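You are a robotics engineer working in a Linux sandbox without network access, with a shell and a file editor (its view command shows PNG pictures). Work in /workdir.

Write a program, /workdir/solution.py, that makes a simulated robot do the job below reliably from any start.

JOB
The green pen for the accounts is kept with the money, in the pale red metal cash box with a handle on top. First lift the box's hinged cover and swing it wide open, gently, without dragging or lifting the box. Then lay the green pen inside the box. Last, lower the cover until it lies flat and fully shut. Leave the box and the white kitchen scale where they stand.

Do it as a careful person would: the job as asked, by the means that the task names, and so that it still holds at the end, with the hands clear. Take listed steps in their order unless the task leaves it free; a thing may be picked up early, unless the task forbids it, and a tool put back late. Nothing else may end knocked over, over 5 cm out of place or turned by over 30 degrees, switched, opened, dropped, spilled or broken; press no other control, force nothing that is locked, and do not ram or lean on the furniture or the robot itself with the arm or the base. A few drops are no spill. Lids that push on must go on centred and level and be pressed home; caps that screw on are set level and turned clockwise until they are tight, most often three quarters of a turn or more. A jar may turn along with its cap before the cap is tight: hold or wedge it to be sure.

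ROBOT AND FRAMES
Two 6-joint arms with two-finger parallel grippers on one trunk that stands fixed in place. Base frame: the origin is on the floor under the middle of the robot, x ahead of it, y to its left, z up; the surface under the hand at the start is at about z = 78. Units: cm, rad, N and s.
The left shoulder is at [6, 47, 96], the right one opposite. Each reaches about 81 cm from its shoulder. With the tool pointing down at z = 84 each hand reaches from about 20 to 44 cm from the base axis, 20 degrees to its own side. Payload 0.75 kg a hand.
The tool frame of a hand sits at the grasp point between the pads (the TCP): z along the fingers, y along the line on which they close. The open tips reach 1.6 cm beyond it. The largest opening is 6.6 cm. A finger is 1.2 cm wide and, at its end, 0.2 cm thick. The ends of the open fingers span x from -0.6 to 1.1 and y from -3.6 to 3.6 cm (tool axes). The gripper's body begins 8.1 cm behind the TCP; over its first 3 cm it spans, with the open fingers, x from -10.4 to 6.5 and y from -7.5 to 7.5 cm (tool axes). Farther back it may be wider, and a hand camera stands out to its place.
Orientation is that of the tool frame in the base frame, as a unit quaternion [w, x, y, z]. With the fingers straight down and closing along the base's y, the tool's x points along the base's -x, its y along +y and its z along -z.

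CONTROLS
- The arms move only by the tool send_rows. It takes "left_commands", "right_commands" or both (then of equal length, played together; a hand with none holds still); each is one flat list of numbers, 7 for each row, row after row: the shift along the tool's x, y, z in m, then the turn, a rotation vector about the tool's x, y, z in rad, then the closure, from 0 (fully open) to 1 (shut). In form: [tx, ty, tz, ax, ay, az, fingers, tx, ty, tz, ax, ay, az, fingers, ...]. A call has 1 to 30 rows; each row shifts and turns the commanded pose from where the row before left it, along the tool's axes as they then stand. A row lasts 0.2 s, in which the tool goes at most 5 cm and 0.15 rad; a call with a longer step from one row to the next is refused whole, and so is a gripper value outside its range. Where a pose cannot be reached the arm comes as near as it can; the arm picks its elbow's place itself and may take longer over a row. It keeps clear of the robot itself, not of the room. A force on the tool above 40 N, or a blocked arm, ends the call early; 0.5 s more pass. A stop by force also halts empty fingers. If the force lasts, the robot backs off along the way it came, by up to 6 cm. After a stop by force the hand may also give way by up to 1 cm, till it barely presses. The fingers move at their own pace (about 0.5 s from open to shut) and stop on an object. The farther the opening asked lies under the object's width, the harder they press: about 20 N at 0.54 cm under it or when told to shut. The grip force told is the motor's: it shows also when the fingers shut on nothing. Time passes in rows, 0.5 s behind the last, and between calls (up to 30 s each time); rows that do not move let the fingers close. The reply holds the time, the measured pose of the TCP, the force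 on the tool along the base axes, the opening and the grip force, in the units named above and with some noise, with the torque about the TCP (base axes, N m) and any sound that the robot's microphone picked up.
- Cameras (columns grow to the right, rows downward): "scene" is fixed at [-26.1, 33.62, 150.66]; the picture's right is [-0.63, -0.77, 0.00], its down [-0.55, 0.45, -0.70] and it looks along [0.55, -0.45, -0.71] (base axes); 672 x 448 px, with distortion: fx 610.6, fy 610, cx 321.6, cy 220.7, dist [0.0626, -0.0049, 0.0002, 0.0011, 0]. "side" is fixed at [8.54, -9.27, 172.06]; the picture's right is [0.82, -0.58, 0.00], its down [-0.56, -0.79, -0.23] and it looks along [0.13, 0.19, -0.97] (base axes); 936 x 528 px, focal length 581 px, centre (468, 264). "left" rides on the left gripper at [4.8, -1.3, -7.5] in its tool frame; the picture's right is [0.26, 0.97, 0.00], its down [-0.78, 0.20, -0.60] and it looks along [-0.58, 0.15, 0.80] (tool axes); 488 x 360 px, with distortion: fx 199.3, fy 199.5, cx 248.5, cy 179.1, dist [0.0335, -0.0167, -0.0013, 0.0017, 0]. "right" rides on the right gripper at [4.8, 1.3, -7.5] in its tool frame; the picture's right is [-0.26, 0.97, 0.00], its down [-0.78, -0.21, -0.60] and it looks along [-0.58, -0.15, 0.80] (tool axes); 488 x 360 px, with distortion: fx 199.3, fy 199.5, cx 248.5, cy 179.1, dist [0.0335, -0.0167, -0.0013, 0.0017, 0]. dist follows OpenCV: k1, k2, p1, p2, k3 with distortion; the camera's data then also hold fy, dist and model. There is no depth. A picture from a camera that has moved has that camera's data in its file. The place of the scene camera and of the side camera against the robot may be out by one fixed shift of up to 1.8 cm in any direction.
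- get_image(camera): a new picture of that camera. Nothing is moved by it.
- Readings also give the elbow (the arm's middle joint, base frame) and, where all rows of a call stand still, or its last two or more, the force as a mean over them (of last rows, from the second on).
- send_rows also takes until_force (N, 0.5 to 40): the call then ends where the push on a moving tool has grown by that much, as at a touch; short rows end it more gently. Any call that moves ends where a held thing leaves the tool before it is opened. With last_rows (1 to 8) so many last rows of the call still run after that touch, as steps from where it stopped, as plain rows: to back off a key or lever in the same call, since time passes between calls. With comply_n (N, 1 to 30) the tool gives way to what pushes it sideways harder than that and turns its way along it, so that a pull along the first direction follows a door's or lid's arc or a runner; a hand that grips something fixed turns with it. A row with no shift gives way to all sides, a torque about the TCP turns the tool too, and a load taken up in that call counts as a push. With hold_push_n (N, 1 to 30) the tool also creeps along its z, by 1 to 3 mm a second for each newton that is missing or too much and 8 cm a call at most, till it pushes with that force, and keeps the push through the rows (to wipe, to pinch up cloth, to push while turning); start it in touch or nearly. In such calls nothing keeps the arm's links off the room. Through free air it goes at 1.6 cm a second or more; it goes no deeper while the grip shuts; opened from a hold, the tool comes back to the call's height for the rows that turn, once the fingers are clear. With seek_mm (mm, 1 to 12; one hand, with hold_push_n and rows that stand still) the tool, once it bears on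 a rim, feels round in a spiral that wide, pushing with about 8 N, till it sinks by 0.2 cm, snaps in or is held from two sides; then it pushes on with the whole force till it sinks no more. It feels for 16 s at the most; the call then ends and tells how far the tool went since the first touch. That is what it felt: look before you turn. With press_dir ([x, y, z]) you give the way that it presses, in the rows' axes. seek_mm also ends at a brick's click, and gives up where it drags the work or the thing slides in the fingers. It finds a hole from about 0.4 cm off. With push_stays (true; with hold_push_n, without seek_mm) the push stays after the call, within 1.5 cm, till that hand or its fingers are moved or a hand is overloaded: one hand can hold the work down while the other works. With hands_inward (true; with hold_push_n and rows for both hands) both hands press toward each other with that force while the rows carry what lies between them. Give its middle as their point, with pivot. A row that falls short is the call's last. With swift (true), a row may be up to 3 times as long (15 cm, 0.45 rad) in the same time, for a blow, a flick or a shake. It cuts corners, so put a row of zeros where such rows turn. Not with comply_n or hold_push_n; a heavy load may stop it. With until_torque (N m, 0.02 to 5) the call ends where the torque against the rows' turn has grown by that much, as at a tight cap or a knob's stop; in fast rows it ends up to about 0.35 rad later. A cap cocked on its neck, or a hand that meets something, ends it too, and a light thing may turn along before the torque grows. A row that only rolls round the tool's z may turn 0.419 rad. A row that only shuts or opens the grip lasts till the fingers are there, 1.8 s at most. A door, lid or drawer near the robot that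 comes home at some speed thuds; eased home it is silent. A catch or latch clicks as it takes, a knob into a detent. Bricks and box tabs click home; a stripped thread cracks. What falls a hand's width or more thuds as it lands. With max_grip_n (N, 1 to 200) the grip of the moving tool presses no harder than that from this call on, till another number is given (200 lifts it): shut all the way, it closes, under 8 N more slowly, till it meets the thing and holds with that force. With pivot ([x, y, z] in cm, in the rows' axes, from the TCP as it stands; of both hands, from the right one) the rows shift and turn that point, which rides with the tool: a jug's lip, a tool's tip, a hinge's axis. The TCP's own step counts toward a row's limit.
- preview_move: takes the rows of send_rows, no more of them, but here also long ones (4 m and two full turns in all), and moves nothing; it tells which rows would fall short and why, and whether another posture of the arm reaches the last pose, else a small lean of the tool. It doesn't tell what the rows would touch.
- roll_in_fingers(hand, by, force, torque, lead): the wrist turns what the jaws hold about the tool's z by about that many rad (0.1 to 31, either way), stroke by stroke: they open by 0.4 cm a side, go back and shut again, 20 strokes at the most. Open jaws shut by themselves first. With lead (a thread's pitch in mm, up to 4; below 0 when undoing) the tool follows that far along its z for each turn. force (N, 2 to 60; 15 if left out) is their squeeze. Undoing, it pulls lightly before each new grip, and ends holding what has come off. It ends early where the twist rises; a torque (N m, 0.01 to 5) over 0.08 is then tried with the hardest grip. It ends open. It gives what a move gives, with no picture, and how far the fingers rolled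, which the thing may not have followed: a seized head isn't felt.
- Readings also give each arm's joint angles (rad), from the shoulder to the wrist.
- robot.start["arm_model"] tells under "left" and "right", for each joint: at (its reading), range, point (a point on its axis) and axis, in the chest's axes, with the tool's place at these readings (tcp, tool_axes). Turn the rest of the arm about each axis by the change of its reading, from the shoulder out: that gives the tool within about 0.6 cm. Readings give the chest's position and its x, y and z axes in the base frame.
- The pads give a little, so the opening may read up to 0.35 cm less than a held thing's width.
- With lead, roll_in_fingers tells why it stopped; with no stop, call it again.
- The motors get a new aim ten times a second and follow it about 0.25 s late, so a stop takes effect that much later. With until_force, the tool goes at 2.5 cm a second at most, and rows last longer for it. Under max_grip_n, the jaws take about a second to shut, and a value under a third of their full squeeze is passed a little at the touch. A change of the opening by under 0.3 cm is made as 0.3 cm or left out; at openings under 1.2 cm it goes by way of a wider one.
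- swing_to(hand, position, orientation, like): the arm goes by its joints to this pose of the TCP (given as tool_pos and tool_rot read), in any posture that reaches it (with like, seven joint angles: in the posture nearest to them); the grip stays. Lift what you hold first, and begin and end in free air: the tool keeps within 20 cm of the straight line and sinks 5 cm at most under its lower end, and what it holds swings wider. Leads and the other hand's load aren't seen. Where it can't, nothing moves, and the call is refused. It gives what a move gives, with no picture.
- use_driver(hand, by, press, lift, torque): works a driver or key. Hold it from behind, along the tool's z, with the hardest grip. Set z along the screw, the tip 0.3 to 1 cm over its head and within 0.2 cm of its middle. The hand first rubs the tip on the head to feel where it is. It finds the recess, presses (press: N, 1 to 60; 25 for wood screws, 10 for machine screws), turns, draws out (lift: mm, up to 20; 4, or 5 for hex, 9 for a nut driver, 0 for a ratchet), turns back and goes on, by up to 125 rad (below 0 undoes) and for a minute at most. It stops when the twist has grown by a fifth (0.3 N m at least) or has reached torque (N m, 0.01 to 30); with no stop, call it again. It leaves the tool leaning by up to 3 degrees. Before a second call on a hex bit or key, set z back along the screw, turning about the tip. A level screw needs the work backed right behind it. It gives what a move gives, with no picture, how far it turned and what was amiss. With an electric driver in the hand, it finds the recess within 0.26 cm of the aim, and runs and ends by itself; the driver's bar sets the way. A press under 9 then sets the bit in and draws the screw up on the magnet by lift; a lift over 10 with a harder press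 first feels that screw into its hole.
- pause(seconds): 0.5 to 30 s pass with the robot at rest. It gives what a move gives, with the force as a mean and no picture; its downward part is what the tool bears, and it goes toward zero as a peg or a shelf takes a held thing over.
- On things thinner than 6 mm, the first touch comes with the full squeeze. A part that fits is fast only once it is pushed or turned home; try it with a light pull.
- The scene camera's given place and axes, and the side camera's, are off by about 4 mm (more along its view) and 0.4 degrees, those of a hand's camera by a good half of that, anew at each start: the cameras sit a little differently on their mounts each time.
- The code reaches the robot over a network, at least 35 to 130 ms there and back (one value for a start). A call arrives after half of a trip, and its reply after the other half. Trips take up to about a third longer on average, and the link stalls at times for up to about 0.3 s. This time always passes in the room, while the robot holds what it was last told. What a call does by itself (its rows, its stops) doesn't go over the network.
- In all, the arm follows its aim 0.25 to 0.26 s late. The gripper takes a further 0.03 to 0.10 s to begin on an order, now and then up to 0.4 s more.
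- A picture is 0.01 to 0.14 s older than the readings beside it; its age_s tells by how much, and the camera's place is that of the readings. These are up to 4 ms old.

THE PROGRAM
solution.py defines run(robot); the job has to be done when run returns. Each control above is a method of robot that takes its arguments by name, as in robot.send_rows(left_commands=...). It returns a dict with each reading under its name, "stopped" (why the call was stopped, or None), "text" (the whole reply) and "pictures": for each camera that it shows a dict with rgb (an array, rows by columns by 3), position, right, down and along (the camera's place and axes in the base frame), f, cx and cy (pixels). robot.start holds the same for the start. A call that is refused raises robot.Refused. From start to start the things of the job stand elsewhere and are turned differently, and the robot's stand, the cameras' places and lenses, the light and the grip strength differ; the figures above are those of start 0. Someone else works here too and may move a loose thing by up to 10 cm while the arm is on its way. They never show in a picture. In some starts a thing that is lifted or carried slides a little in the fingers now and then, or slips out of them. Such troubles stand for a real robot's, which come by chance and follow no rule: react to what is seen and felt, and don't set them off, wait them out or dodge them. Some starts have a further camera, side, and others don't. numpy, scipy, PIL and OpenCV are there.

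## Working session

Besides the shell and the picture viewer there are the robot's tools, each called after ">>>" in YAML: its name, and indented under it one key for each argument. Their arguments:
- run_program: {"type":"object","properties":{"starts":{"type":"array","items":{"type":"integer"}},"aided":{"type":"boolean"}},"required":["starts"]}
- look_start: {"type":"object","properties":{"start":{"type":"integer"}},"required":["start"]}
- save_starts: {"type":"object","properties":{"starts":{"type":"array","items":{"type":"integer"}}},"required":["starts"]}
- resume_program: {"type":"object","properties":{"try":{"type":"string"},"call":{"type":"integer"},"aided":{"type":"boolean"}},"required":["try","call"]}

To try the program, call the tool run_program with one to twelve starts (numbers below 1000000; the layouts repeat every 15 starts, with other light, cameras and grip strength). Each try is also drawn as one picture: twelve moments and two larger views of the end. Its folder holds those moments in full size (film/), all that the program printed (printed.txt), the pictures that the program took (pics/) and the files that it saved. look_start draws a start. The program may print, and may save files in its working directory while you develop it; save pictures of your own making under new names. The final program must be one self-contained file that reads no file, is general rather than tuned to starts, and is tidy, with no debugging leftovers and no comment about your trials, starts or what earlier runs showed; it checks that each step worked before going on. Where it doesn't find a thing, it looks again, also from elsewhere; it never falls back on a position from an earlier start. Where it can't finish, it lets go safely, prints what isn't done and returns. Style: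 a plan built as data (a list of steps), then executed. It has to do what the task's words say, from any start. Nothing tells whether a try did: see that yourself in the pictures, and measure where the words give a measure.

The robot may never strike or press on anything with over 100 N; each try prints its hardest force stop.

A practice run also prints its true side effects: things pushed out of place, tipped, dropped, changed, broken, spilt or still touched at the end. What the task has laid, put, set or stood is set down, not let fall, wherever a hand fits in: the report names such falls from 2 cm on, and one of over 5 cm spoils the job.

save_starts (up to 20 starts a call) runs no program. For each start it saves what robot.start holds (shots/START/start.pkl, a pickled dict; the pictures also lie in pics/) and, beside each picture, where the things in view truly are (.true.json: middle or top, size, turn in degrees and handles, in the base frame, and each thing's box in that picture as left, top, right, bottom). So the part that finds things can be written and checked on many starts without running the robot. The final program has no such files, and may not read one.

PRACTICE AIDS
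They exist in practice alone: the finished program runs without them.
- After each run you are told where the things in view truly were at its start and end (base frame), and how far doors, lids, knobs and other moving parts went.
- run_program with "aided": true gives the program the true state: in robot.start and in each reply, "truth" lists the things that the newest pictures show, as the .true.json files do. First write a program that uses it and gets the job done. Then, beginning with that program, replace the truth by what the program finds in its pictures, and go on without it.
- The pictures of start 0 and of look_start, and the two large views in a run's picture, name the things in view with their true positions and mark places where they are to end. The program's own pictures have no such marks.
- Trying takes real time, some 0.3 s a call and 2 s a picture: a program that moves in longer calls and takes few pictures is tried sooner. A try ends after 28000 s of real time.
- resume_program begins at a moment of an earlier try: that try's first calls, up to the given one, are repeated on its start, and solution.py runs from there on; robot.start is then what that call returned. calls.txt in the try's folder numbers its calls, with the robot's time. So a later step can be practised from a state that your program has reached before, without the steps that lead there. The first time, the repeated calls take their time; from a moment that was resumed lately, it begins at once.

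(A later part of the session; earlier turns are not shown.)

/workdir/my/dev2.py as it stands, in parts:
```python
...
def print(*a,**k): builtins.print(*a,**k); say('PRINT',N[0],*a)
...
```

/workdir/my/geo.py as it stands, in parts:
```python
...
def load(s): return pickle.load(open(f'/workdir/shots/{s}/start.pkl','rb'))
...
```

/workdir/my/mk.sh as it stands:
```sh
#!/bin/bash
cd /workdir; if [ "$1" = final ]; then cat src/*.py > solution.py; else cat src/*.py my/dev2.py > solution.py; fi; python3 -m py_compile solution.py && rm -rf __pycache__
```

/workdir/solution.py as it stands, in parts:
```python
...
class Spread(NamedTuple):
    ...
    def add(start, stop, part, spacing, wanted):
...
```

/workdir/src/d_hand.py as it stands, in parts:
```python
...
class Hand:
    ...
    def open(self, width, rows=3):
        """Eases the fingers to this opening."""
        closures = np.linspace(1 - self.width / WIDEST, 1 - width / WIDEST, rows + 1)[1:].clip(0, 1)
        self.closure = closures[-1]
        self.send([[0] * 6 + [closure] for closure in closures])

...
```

```bash
cd /workdir; cat src/b_vision.py src/c_pen.py
```

```text
# ---------------------------------------------------------------- pictures

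BLEACHING = 0.64
ROOM_TINT = np.array([0.19, 0.13])
ROBOT_GREY = np.array([0.095, 0.08])
BOX_PINK = np.array([0.335, 0.185])


class View:
    """A picture freed of distortion. Its camera may be turned a little about `pivot`."""

    def __init__(self, picture, pivot=None):
        self.focal = np.array([picture["f"], picture.get("fy", picture["f"])])
        self.centre = np.array([picture["cx"], picture["cy"]])
        self.position = np.array(picture["position"], float)
        self.axes = np.column_stack([picture["right"], picture["down"], picture["along"]])
        self.on_hand = pivot is not None
        self.pivot = np.array(pivot, float) if self.on_hand else self.position
        matrix = np.array([[self.focal[0], 0, self.centre[0]], [0, self.focal[1], self.centre[1]], [0, 0, 1]])
        rgb = np.asarray(picture["rgb"], np.float32)
        distortion = np.array(picture.get("dist", np.zeros(5)), float)
        maps = cv2.initUndistortRectifyMap(matrix, distortion, None, matrix, rgb.shape[1::-1], cv2.CV_32FC1)
        rgb = cv2.remap(rgb, *maps, cv2.INTER_LINEAR, borderMode=cv2.BORDER_REPLICATE)
        self.rgb = white_balanced(cv2.GaussianBlur(rgb, (0, 0), 0.7))

    def placed(self, skew):
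        error = turn(skew)
        return self.pivot + error @ (self.position - self.pivot), error @ self.axes

    def project(self, points, skew):
        position, axes = self.placed(skew)
        local = (points - position) @ axes
        return local[..., :2] / np.maximum(local[..., 2:], 0.5) * self.focal + self.centre

    def on_level(self, pixels, height, skew):
        position, axes = self.placed(skew)
        rays = np.column_stack([(pixels - self.centre) / self.focal, np.ones(len(pixels))]) @ axes.T
        return position + rays * (height - position[2]) / np.minimum(rays[:, 2:], -1e-3)

    def shows(self, pixels, margin=2):
        return np.all((pixels >= margin) & (pixels <= np.array(self.rgb.shape[1::-1]) - 1 - margin), axis=-1)

    def colours(self, pixels):
        where = [pixels[..., 1], pixels[..., 0]]
        return np.stack([map_coordinates(self.rgb[..., c], where, order=1, mode="nearest") for c in range(3)], -1)

    def lookup(self, image, pixels):
        """The values of a map of this picture at these pixels; 0 outside it."""
        index = np.clip(np.rint(pixels), 0, np.array(image.shape[::-1]) - 1).astype(int)
        return image[index[..., 1], index[..., 0]] * self.shows(pixels)


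def chroma(rgb):
    """Log red over green and log green over blue, which shade hardly changes."""
    logs = np.log(rgb + 3.0)
    return logs[..., :2] - logs[..., 1:]


def vividness(rgb):
    """How much of its chroma a colour keeps: the cameras bleach what is bright."""
    return 1 - BLEACHING * (rgb[..., :1] / 255) ** 2


def without_cast(rgb, cast):
    gains = np.exp([-cast[0], 0, cast[1]]).astype(np.float32)
    return rgb * gains / np.sqrt(1 + BLEACHING * (rgb / 255) ** 2 * (gains ** 2 - 1))


def white_balanced(rgb):
    """Finds the camera's colour cast roughly by the picture's mean, then by the robot's dark grey parts."""
    samples = cv2.blur(rgb, (5, 5))[::3, ::3].reshape(-1, 3)
    dark = samples[(samples[:, 1] > 12) & (samples[:, 1] < 80)]
    cast = chroma(samples.mean(axis=0)) - ROOM_TINT
    for width in (0.1, 0.07, 0.05, 0.05):
        off = chroma(without_cast(dark, cast)) - ROBOT_GREY
        weights = np.exp(-0.5 * np.sum((off / width) ** 2, axis=1))
        cast = cast + weights @ off / (weights.sum() + 20)
    return without_cast(rgb, 0.9 * cast)


def pinkness(rgb, shade):
    off = (chroma(rgb) - shade * vividness(rgb)) / 0.06
    return np.exp(-0.5 * np.sum(off ** 2, axis=-1)) * np.clip((rgb[..., 0] - 15) / 20, 0, 1)


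def looks_like_robot(rgb):
    return (np.abs(chroma(rgb) - ROBOT_GREY + 0.02).max(axis=-1) < 0.11) & (rgb[..., 1] < 85)


# ---------------------------------------------------------------- finding the box

@dataclass
class Box:
    """The box as one camera places it. `skew` is that camera's turn from where it is read to be.

    `support` and `share` tell how much of the outline lies on edges, `surprise` how unlikely the place was.
    """
    hinge: np.ndarray
    yaw: float = 0.0
    angle: float = 0.0
    skew: np.ndarray = field(default_factory=lambda: np.zeros(3))
    support: int = 0
    share: float = 0.0
    surprise: float = 0.0

    @property
    def trusted(self):
        return self.support >= 50 and self.share >= 0.6 and self.surprise < 40

    @property
    def table(self):
        return self.hinge[2] - HINGE_HEIGHT

    def axes(self, angle=0.0):
        return about(Z, self.yaw) @ about(Y, angle)

    def point(self, local, angle=0.0):
        return self.hinge + np.asarray(local) @ self.axes(angle).T

    def local(self, point):
        return (point - self.hinge) @ self.axes()

    def holds(self, point):
        """Whether the point lies in the box or over it."""
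        x, y, _ = self.local(point)
        return BODY_LOW[0] < x < BODY_HIGH[0] and abs(y) < 7


class Spread(NamedTuple):
    """How far the truth may lie from a guess at the box, in cm and degrees."""
    level: float
    height: float
    yaw: float
    angle: float
    skew: float


def rounded_block(low, high, radius):
    corners = []
    for quarter, (x, y) in enumerate([(high[0], high[1]), (low[0], high[1]), (low[0], low[1]), (high[0], low[1])]):
        middle = np.array([x, y]) - radius * np.sign([x - (low[0] + high[0]) / 2, y])
        for a in np.radians(90 * quarter + np.array([0, 45, 90])):
            corners += [[*(middle + radius * np.array([np.cos(a), np.sin(a)])), z] for z in (low[2], high[2])]
    return np.array(corners)


BODY = rounded_block(BODY_LOW, BODY_HIGH, BODY_ROUND)
COVER = rounded_block(COVER_LOW, COVER_HIGH, COVER_ROUND)


def outline(view, box):
    """Points where the box's pink ends: place in their part, whether on the cover, pixel, normal away from it."""
    parts = [(BODY, 0.0), (COVER, box.angle)]
    corners = [view.project(box.point(block, angle), box.skew).astype(np.float32) for block, angle in parts]
    hulls = [cv2.convexHull(c, returnPoints=False)[:, 0] for c in corners]
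    found = []

    def add(start, stop, part, spacing, wanted):
        count = int(np.linalg.norm(stop - start) / spacing)
        places = start + np.outer((np.arange(count) + 0.5) / max(count, 1), stop - start)
        pixels = view.project(box.point(places, parts[part][1]), box.skew)
        if count >= 3 and np.linalg.norm(pixels[-1] - pixels[0]) > 3:
            normal = unit((pixels[-1] - pixels[0]) @ [[0, -1], [1, 0]])
            found.extend([*place, part, *pixel, *normal] for place, pixel in zip(places, pixels)
                         if view.shows(pixel, 4) and wanted(pixel + normal))

    def depth_in(part, pixel):
        return cv2.pointPolygonTest(corners[part][hulls[part]], tuple(map(float, pixel)), True)

    for part, (block, _) in enumerate(parts):
        for i, j in zip(hulls[part], np.roll(hulls[part], -1)):
            add(block[i], block[j], part, 0.5, lambda pixel: depth_in(1 - part, pixel) < 0)
    sight = HANDLE - (view.position - box.hinge) @ box.axes(box.angle)
    if sight[2] < 0 and view.focal[0] * BAR_RADIUS / np.linalg.norm(sight) > 2.5:
        for along in (Y, -Y):
            flank = HANDLE + BAR_RADIUS * unit(np.cross(sight, along))
            add(flank - BAR_REACH * along, flank + BAR_REACH * along, 1, 0.2, lambda pixel: depth_in(1, pixel) > 6)
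    found = np.array(found).reshape(-1, 8)
    return found[:, :3], found[:, 3] > 0, found[:, 4:6], found[:, 6:]


def edges_near(view, pixels, normals, reach, shade):
    """Along each normal, the clearest step from pink to something else, and how clear it is."""
    offsets = np.arange(-reach - 3, reach + 3.1, 0.5)
    line = pixels[:, None] + offsets[:, None] * normals[:, None]
    sideways = (normals @ [[0, 1], [-1, 0]])[:, None]
    profile = np.mean([view.colours(line + k * sideways) for k in (-1.5, 0, 1.5)], axis=0)
    inside = (profile[:, :-12] + profile[:, 2:-10]) / 2
    outside = (profile[:, 10:-2] + profile[:, 12:]) / 2
    slope = np.linalg.norm(profile[:, 7:-5] - profile[:, 5:-7], axis=-1)
    pink_in, pink_out = pinkness(inside, shade), pinkness(outside, shade)
    darkening = np.clip(1 - outside.sum(-1) / (inside.sum(-1) + 1), 0, 1)
    clarity = np.clip(pink_in - pink_out + 0.4 * pink_in * darkening, 0, 1) * view.shows(line[:, 6:-6], 3)
    score = np.sqrt(slope) * clarity * np.exp(-0.5 * (offsets[6:-6] / reach) ** 2)
    rows, best = np.arange(len(pixels)), score.argmax(axis=1)
    window = np.clip(best[:, None] + np.arange(-3, 4), 0, slope.shape[1] - 1)
    weights = slope[rows[:, None], window] ** 3 + 1e-9
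    offset = np.sum(weights * offsets[6:-6][window], axis=1) / weights.sum(axis=1)
    hidden = looks_like_robot(outside[rows, best])
    return pixels + offset[:, None] * normals, np.where(hidden, 0, clarity[rows, best])


def cover_top(view, box):
    """Pixels spread over as much of the cover's top as is in the picture."""
    top = [[x, y, COVER_HIGH[2]] for x in np.linspace(-13, -1, 9) for y in np.linspace(-9, 9, 13)]
    pixels = view.project(box.point(top, box.angle), box.skew)
    return pixels[view.shows(pixels)]


def own_shade(view, box):
    """The colour that the box has in this picture."""
    colours = view.colours(cover_top(view, box))
    shade = BOX_PINK
    for _ in range(3):
        weights = pinkness(colours, shade)
        shade = (weights @ (chroma(colours) / vividness(colours)) + 5 * BOX_PINK) / (weights.sum() + 5)
    return shade


def looks_shut(view, box):
    """A raised cover seen edge-on gives much the same outline as a shut one, but no plain top."""
    pixels = cover_top(view, replace(box, angle=0.0))
    pixels = pixels[~looks_like_robot(view.colours(pixels))]
    brightness = cv2.GaussianBlur(np.log(view.rgb[..., 0] + 10), (0, 0), 1.0)
    return np.sum(view.lookup(np.hypot(*np.gradient(brightness)), pixels) > 0.02) < 0.42 * len(pixels)


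def fit_box(view, guess, spread, reaches=(12, 8, 5, 3, 3), prior=None):
    """Moves the guess till its outline lies on the picture's edges, keeping near the prior."""
    def values(box):
        return np.r_[box.hinge, box.yaw, box.angle, np.degrees(box.skew)]

    def boxed(v):
        return Box(v[:3], v[3], v[4], np.radians(v[5:]))

    def pixels_of(v):
        box = boxed(v)
        points = np.where(on_cover[:, None], box.point(places, box.angle), box.point(places))
        return view.project(points, box.skew)

    expected, v = values(prior or guess), values(guess)
    stiffness = np.diag(np.repeat(spread, [2, 1, 1, 1, 3]) ** -2.0)
    for reach in reaches:
        places, on_cover, pixels, normals = outline(view, boxed(v))
        if len(places) < 10:
            return replace(guess, support=0, share=0.0)
        targets, clarity = edges_near(view, pixels, normals, reach, own_shade(view, boxed(v)))
        for scale in np.array([0.5, 0.3, 0.2, 0.15]) * reach + 0.3:
            now = pixels_of(v)
            miss = np.sum((targets - now) * normals, axis=1)
            slopes = np.column_stack([np.sum((pixels_of(v + 0.01 * e) - now) * normals, axis=1) / 0.01
                                      for e in np.eye(8)])
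            weighted = slopes.T * np.minimum(clarity / 0.4, 1) / (1 + (miss / scale) ** 2) ** 2
            v = v + np.linalg.solve(weighted @ slopes + stiffness, weighted @ miss + stiffness @ (expected - v))
    agree = (clarity > 0.15) & (np.abs(miss) < 1.5)
    free = ~looks_like_robot(view.colours(pixels + 3 * normals))
    surprise = (v - expected) @ stiffness @ (v - expected) + ((boxed(v).table - TABLE_Z) / 0.6) ** 2
    return replace(boxed(v), support=agree.sum(), share=agree.sum() / max(1, np.sum(agree | free)), surprise=surprise)


def search_box(view, guesses, shifts):
    """The few of these guesses, each moved by one of the shifts, that pink best fills and does not overflow."""
    rgb = cv2.GaussianBlur(view.rgb, (0, 0), 1.2)
    pink = np.where(looks_like_robot(rgb), 0, pinkness(rgb, BOX_PINK) * np.clip(rgb[..., 0] / 110, 0, 1) - 0.3)
    tiles = np.rint(shifts / 12)
    ranked = []
    for guess in guesses:
        for tile in np.unique(tiles, axis=0):
            hinges = guess.hinge + shifts[np.all(tiles == tile, axis=1)]
            box = replace(guess, hinge=hinges.mean(axis=0))
            places, on_cover, _, normals = (part[::3] for part in outline(view, box))
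            if len(places) < 5:
                continue
            rim = np.where(on_cover[:, None], box.point(places, box.angle), box.point(places))
            step = view.focal[0] / np.linalg.norm(rim - view.position, axis=1, keepdims=True) * normals
            shifted = view.project(rim + (hinges - box.hinge)[:, None], box.skew)
            scores = sum(weight * view.lookup(pink, shifted + depth * step).sum(axis=1)
                         for depth, weight in ((-3.0, 0.5), (-1.5, 0.7), (-0.6, 1), (0.6, -1), (1.5, -0.4)))
            ranked.append((scores.max(), replace(box, hinge=hinges[scores.argmax()])))
    return [box for score, box in sorted(ranked, key=lambda entry: -entry[0])[:4] if score > 0]


def lattice(first, second, span, step):
    """Shifts along two directions, up to `span` each way."""
    amounts = np.arange(-span, span + step / 2, step)
    return np.array([a * first + b * second for a in amounts for b in amounts])


def best_fit(fits):
    return max(fits, key=lambda box: box.support * box.share - box.surprise)


def locate_box(view, guess, spread, angles=()):
    """The best fit near the guess, tried from each of the angles, from other skews and from shifts of each."""
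    middle = guess.point(np.mean(BODY, axis=0))
    sight = unit(middle - view.position)
    across = unit(np.cross(sight, view.axes[:, 1]))
    ways = np.array([across, np.cross(sight, across), sight])
    guesses = [replace(guess, angle=angle) for angle in {guess.angle, *angles}]
    skewed = [replace(guess, hinge=guess.hinge + np.cross(by, middle - view.pivot), skew=guess.skew + by)
              for by in np.radians(1.2 * spread.skew) * np.vstack([ways, -ways])]
    shifts = lattice(ways[0], ways[1], 2.5 * spread.level, spread.level / 4)
    seeds = [*guesses, *search_box(view, guesses, shifts), *search_box(view, skewed, shifts)]
    box = best_fit(fit_box(view, seed, spread, prior=guess) for seed in seeds)
    for _ in range(2):
        box = best_fit([box, fit_box(view, box, spread, (24, 16, 12, 8, 5, 3, 3), guess)])
    return box


def search_table(view, angles):
    """The best fit anywhere on the table."""
    middle = np.array([47.0, 0.0, TABLE_Z + HINGE_HEIGHT])
    guesses = [Box(middle, yaw, angle) for yaw in (-10, 0, 10) for angle in angles]
    shifts = lattice(X, Y, 27, 1.0)
    spread = Spread(3.0, 1.0, 6.0, 4.0, 3.0) if view.on_hand else Spread(3.0, 0.1, 6.0, 0.5, 0.1)
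    fits = [fit_box(view, seed, spread) for seed in search_box(view, guesses, shifts[np.abs(shifts[:, 0]) < 19])]
    return best_fit([guesses[0], *fits])


# ---------------------------------------------------------------- finding the pen

PEN_RADIUS = 0.5
BARREL_LENGTH = 8.0
BARREL_TO_MIDDLE = 2.2
GRIP_GREY = np.array([0.135, 0.115, -0.9])
SCALE_HEIGHT, BOX_FLOOR_HEIGHT = 2.0, 0.6


@dataclass
class Pen:
    """The green barrel's centre, level direction and length. `tipward` > 0: the tip lies along `way`."""
    centre: np.ndarray
    way: np.ndarray
    length: float
    tipward: float
    on_white: bool

    @property
    def middle(self):
        return self.centre + np.copysign(BARREL_TO_MIDDLE, self.tipward) * self.way

    def facing(self, direction):
        return self if self.way @ direction > 0 else replace(self, way=-self.way, tipward=-self.tipward)


def green_mask(view):
    rgb = view.rgb
    lead = rgb[..., 1] - np.maximum(rgb[..., 0], rgb[..., 2])
    return ((lead > 0.13 * rgb[..., 1] + 1.5) & (chroma(rgb)[..., 1] > 0.12)).astype(np.uint8)


def find_pens(view, skew, ground):
    """Green streaks of a barrel's size that lie alone on ground of this height, the likeliest first."""
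    green = green_mask(view)
    count, labels = cv2.connectedComponents(cv2.dilate(green, np.ones((7, 7), np.uint8)))
    pens = []
    for label in range(1, count):
        pixels = np.argwhere((labels == label) & (green > 0))[:, ::-1]
        if len(pixels) < 15:
            continue
        points = view.on_level(pixels, ground + PEN_RADIUS, skew)
        centre = points.mean(axis=0)
        way = np.linalg.svd(points - centre, full_matrices=False)[2][0]
        across = np.cross(Z, way)
        low, high = np.percentile((points - centre) @ way, [1, 99])
        width = np.ptp(np.percentile((points - centre) @ across, [5, 95]))
        if not (4.0 < high - low < 11.5 and width < 2.2):
            continue
        centre, half = centre + way * (low + high) / 2, (high - low) / 2

        def strip(start, stop, aside=0.0):
            return view.project(centre + np.outer(np.linspace(start, stop, 12), way) + aside * across, skew)

        def like_grip(line):
            colours = view.colours(line)
            shades = np.column_stack([chroma(colours), np.log((colours[:, 1] + 3) / (barrel_green + 3))])
            likeness = np.exp(-0.5 * np.sum(((shades - GRIP_GREY) / (0.08, 0.08, 0.3)) ** 2, axis=1))
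            return np.mean(np.where(view.shows(line), likeness, 0.25))

        beside = np.vstack([strip(-half, half, aside) for aside in (-2.5, -1.7, 1.7, 2.5)])
        if view.lookup(green, beside).mean() > 0.08:
            continue
        barrel_green = np.median(view.colours(strip(-half, half))[:, 1])
        ends = [like_grip(strip(*span)) - 0.7 * min(like_grip(strip(*span, aside)) for aside in (-1.2, 1.2))
                for span in ((half + 0.5, half + 2.5), (-half - 0.5, -half - 2.5))]
        on_white = np.mean(view.colours(beside).min(axis=1) > 170) > 0.7
        pens.append(Pen(centre, way, 2 * half, ends[0] - ends[1], on_white).facing(Y + 0.45 * X))
    return sorted(pens, key=lambda pen: abs(pen.length - BARREL_LENGTH) / 4 - abs(pen.tipward))


def still_lies_there(view, skew, pen):
    barrel = pen.centre + np.outer(np.linspace(-0.5, 0.5, 15) * BARREL_LENGTH, pen.way)
    near_green = cv2.dilate(green_mask(view), np.ones((21, 21), np.uint8))
    return view.lookup(near_green, view.project(barrel, skew)).mean() > 0.5
```

```bash
cd /workdir/my; cat lg.py; cat > dr.py <<'E'
import pickle,sys,glob,numpy as np
def th(r,n):
    for t in r.get('truth',[]):
        if t['name']==n and 'centre' in t: return t
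for run in sys.argv[1:]:
  for d in sorted(glob.glob(f'/workdir/runs/{int(run):03d}_start*')):
    L=pickle.load(open(d+'/log.pkl','rb')); p0=None; mx={}; 
    for n,tag,name,kw,r in L:
        l=th(r,'cash box lid')
        if l:
            p=np.array(l['pivot']); p0=p if p0 is None else p0
            mx[tag]=max(mx.get(tag,0),np.linalg.norm((p-p0)[:2]))
    print(d.split('/')[-1],{k[:10]:round(float(v),1) for k,v in mx.items() if k in('lift_cover','swing_cover_up','swing_cover_down','shut_cover','check_shut')})
E
python3 dr.py 25 28; grep -n "shut_cover\|take_handle\|lift_cover\|draw_fork" ../runs/028_start108/out.txt ../runs/028_start102/out.txt
```

```text
import pickle,sys,glob,numpy as np
np.set_printoptions(precision=2,suppress=True,linewidth=200)
d=glob.glob(f'/workdir/runs/{int(sys.argv[1]):03d}_start{sys.argv[2]}')[0]
L=pickle.load(open(d+'/log.pkl','rb'))
def th(r,n):
    for t in r.get('truth',[]):
        if t['name']==n and 'centre' in t: return t
    return {}
h=sys.argv[5] if len(sys.argv)>5 else 'right'
for n,tag,name,kw,r in L:
    if int(sys.argv[3])<=n<=int(sys.argv[4]):
        b=th(r,'cash box'); print(n,tag,name[:4],r.get('time'),r[h+'_tool_pos'],r[h+'_wrist_force'],r[h+'_gripper_width'],'lid',th(r,'cash box lid').get('now'),b.get('centre',[])[:2],b.get('yaw'),th(r,'pen').get('centre') if h=='right' else '')
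025_start100 {'lift_cover': 0.3, 'swing_cove': 0.4, 'shut_cover': 0.5, 'check_shut': 0.5}
025_start101 {'lift_cover': 0.5, 'swing_cove': 0.5, 'shut_cover': 0.8, 'check_shut': 0.8}
025_start102 {'lift_cover': 0.4, 'swing_cove': 1.7, 'shut_cover': 1.7, 'check_shut': 1.7}
025_start103 {'lift_cover': 0.3, 'swing_cove': 0.3, 'shut_cover': 0.4, 'check_shut': 0.3}
025_start91 {'lift_cover': 0.5, 'swing_cove': 0.5, 'shut_cover': 0.5, 'check_shut': 0.6}
025_start95 {'lift_cover': 0.4, 'swing_cove': 0.4, 'shut_cover': 0.5, 'check_shut': 0.5}
025_start96 {'lift_cover': 0.3, 'swing_cove': 0.4, 'shut_cover': 0.4, 'check_shut': 1.4}
025_start97 {'lift_cover': 0.2, 'swing_cove': 0.3, 'shut_cover': 0.7, 'check_shut': 0.7}
025_start98 {'lift_cover': 0.4, 'swing_cove': 0.4, 'shut_cover': 0.7, 'check_shut': 0.3}
025_start99 {'lift_cover': 0.4, 'swing_cove': 0.5, 'shut_cover': 1.0, 'check_shut': 1.2}
028_start102 {'lift_cover': 0.5, 'swing_cove': 0.3, 'shut_cover': 0.5, 'check_shut': 0.5}
028_start104 {'lift_cover': 0.1, 'swing_cove': 0.6, 'shut_cover': 0.7, 'check_shut': 0.7}
028_start105 {'lift_cover': 0.2, 'swing_cove': 0.8, 'shut_cover': 1.0, 'check_shut': 1.0}
028_start106 {'lift_cover': 0.4, 'swing_cove': 0.6, 'shut_cover': 0.7, 'check_shut': 0.7}
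028_start107 {'lift_cover': 0.6, 'swing_cove': 0.6, 'shut_cover': 0.7, 'check_shut': 0.7}
028_start108 {'lift_cover': 0.4, 'swing_cove': 0.4, 'shut_cover': 0.8, 'check_shut': 0.4}
028_start109 {'lift_cover': 0.7, 'swing_cove': 0.8, 'shut_cover': 0.9, 'check_shut': 0.9}
028_start96 {'lift_cover': 0.3, 'swing_cove': 0.5, 'shut_cover': 0.6, 'check_shut': 0.6}
../runs/028_start108/out.txt:7:14 take_handle t=28 w 0.78 6.6 fork None | lid 0.2 box [57.1, -0.1] 0 pen ([37.8, -23.5, 78.5], -124.0, 0)
../runs/028_start108/out.txt:8:29 lift_cover t=43 w 0.78 6.6 fork None | lid 27.7 box [57.3, 0.0] 0 pen ([37.8, -23.5, 78.5], -124.0, 0)
../runs/028_start108/out.txt:18:58 draw_fork_out t=80 w 6.6 6.57 fork None | lid 91.3 box [57.4, 0.2] 1 pen ([37.8, -23.5, 78.5], -124.0, 0)
../runs/028_start108/out.txt:51:148 take_handle t=194 w 0.74 2.54 fork 35 | lid 29.0 box [57.4, 0.2] 1 pen ([49.7, -0.8, 79.1], -88.0, 18)
../runs/028_start108/out.txt:52:151 draw_fork_out t=198 w 0.74 4.62 fork None | lid 28.6 box [57.4, 0.2] 1 pen ([49.8, -0.8, 79.1], -88.0, 18)
../runs/028_start108/out.txt:53:174 shut_cover t=229 w 0.74 4.62 fork None | lid 0.1 box [56.9, 0.2] 2 pen ([49.2, -0.9, 79.1], -87.0, 18)
../runs/028_start102/out.txt:6:15 take_handle t=28 w 0.78 6.6 fork None | lid 1.5 box [47.2, -11.1] 0 pen ([28.2, -41.3, 78.5], 84.0, 0)
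../runs/028_start102/out.txt:7:29 lift_cover t=44 w 0.78 6.6 fork None | lid 30.4 box [46.8, -11.2] -1 pen ([28.2, -41.3, 78.5], 84.0, 0)
../runs/028_start102/out.txt:18:59 draw_fork_out t=81 w 6.56 6.6 fork None | lid 92.1 box [46.8, -11.2] 0 pen ([28.2, -41.3, 78.5], 84.0, 0)
../runs/028_start102/out.txt:52:147 take_handle t=192 w 0.58 2.72 fork 38 | lid 27.8 box [46.9, -11.1] 0 pen ([39.4, -11.9, 79.2], 89.0, 54)
../runs/028_start102/out.txt:53:150 draw_fork_out t=197 w 0.58 4.62 fork None | lid 27.6 box [46.9, -11.2] 0 pen ([39.4, -11.9, 79.2], 89.0, 54)
../runs/028_start102/out.txt:54:169 shut_cover t=221 w 0.54 4.62 fork None | lid -0.0 box [46.6, -11.3] -1 pen ([39.1, -12.0, 79.2], 89.0, 54)
```

```bash
cd /workdir; my/mk.sh final; wc -l solution.py; awk 'length>120' solution.py | wc -l; grep -n -i "truth\|debug\|open(\|pickle\|start [0-9]\|trial\|run [0-9]" solution.py; python3 - <<'E'
import ast,re,collections
s=open('/workdir/solution.py').read()
t=ast.parse(s)
names=set()
for n in ast.walk(t):
    if isinstance(n,(ast.FunctionDef,ast.ClassDef)): names.add(n.name)
    if isinstance(n,ast.Name) and isinstance(n.ctx,ast.Store): names.add(n.id)
    if isinstance(n,ast.Attribute) and isinstance(n.ctx,ast.Store): names.add(n.attr)
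    if isinstance(n,ast.arg): names.add(n.arg)
    if isinstance(n,ast.alias): names.add((n.asname or n.name).split('.')[0])
print([n for n in names if len(re.findall(r'\b'+re.escape(n)+r'\b',s))<2])
print(re.findall(r'\n{4,}',s))
E
python3 -m pyflakes solution.py 2>&1 | head
```

```text
1211 solution.py
0
181:    """How far the truth may lie from a guess at the box, in cm and degrees."""
565:    def open(self, width, rows=3):
892:        left.open(3.0)
986:        self.right.open(WIDEST if self.angle > STEEP else FORK_OPENING)
990:    def check_open(self):
1063:        right.open(1.5)
1106:        right.open(2.2)
1130:            right.open(2.2)
1145:            self.right.open(2.2)
['run']
[]
python3.13: No module named pyflakes
```

View /workdir/runs/028_start108/film.png

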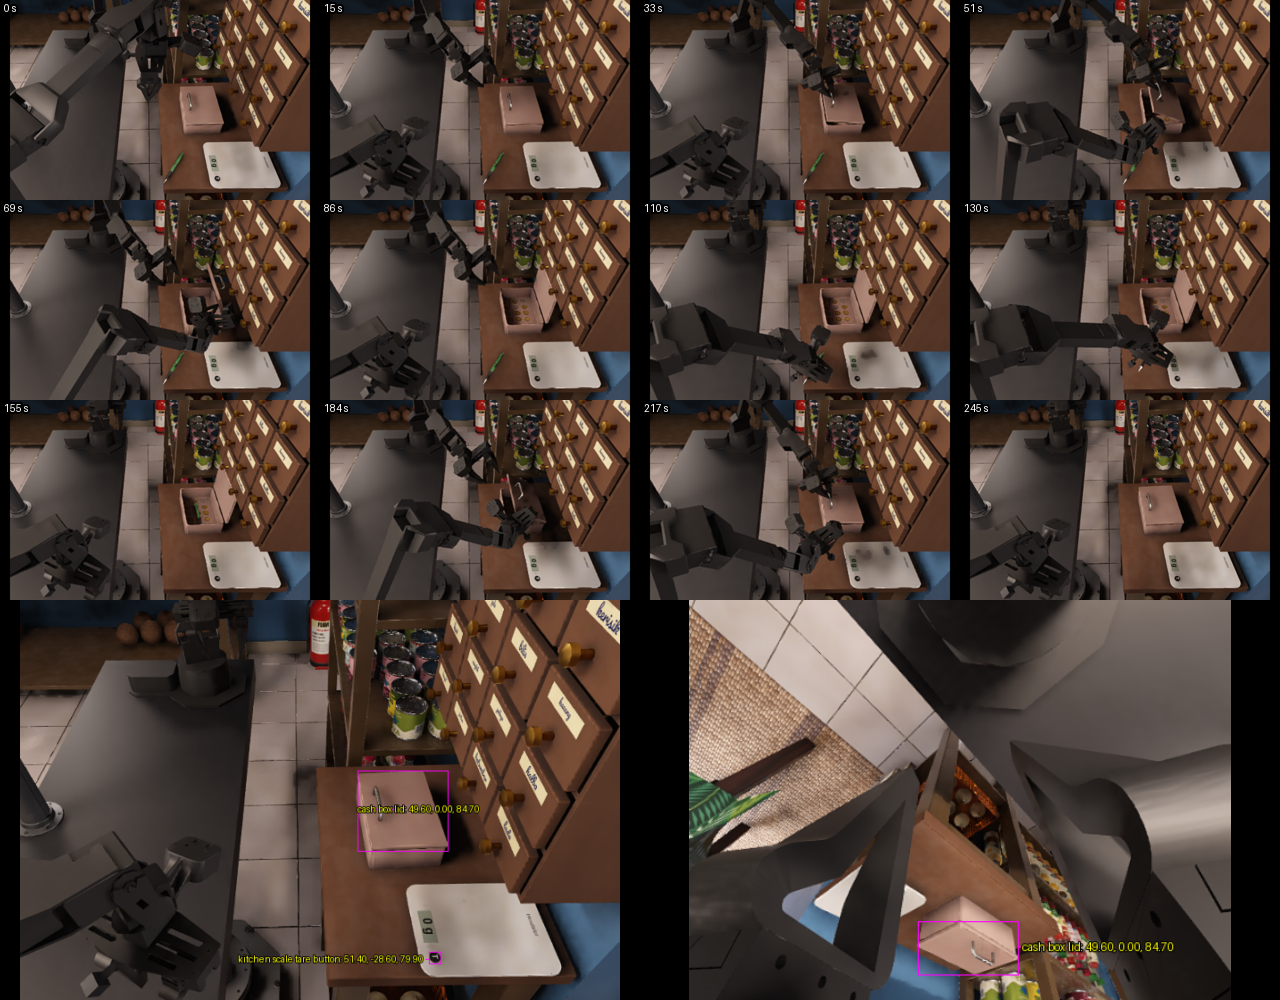

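```bash
cd /workdir; sed -i 's/"""How far the truth may lie from a guess at the box, in cm and degrees."""/"""How far the box may lie from a guess at it, in cm and degrees."""/' src/b_vision.py; my/mk.sh final; md5sum solution.py; cp solution.py my/final_v1.py
```

```text
7ce8560ea0fd287f594ab1b32ddfe07e  solution.py
```

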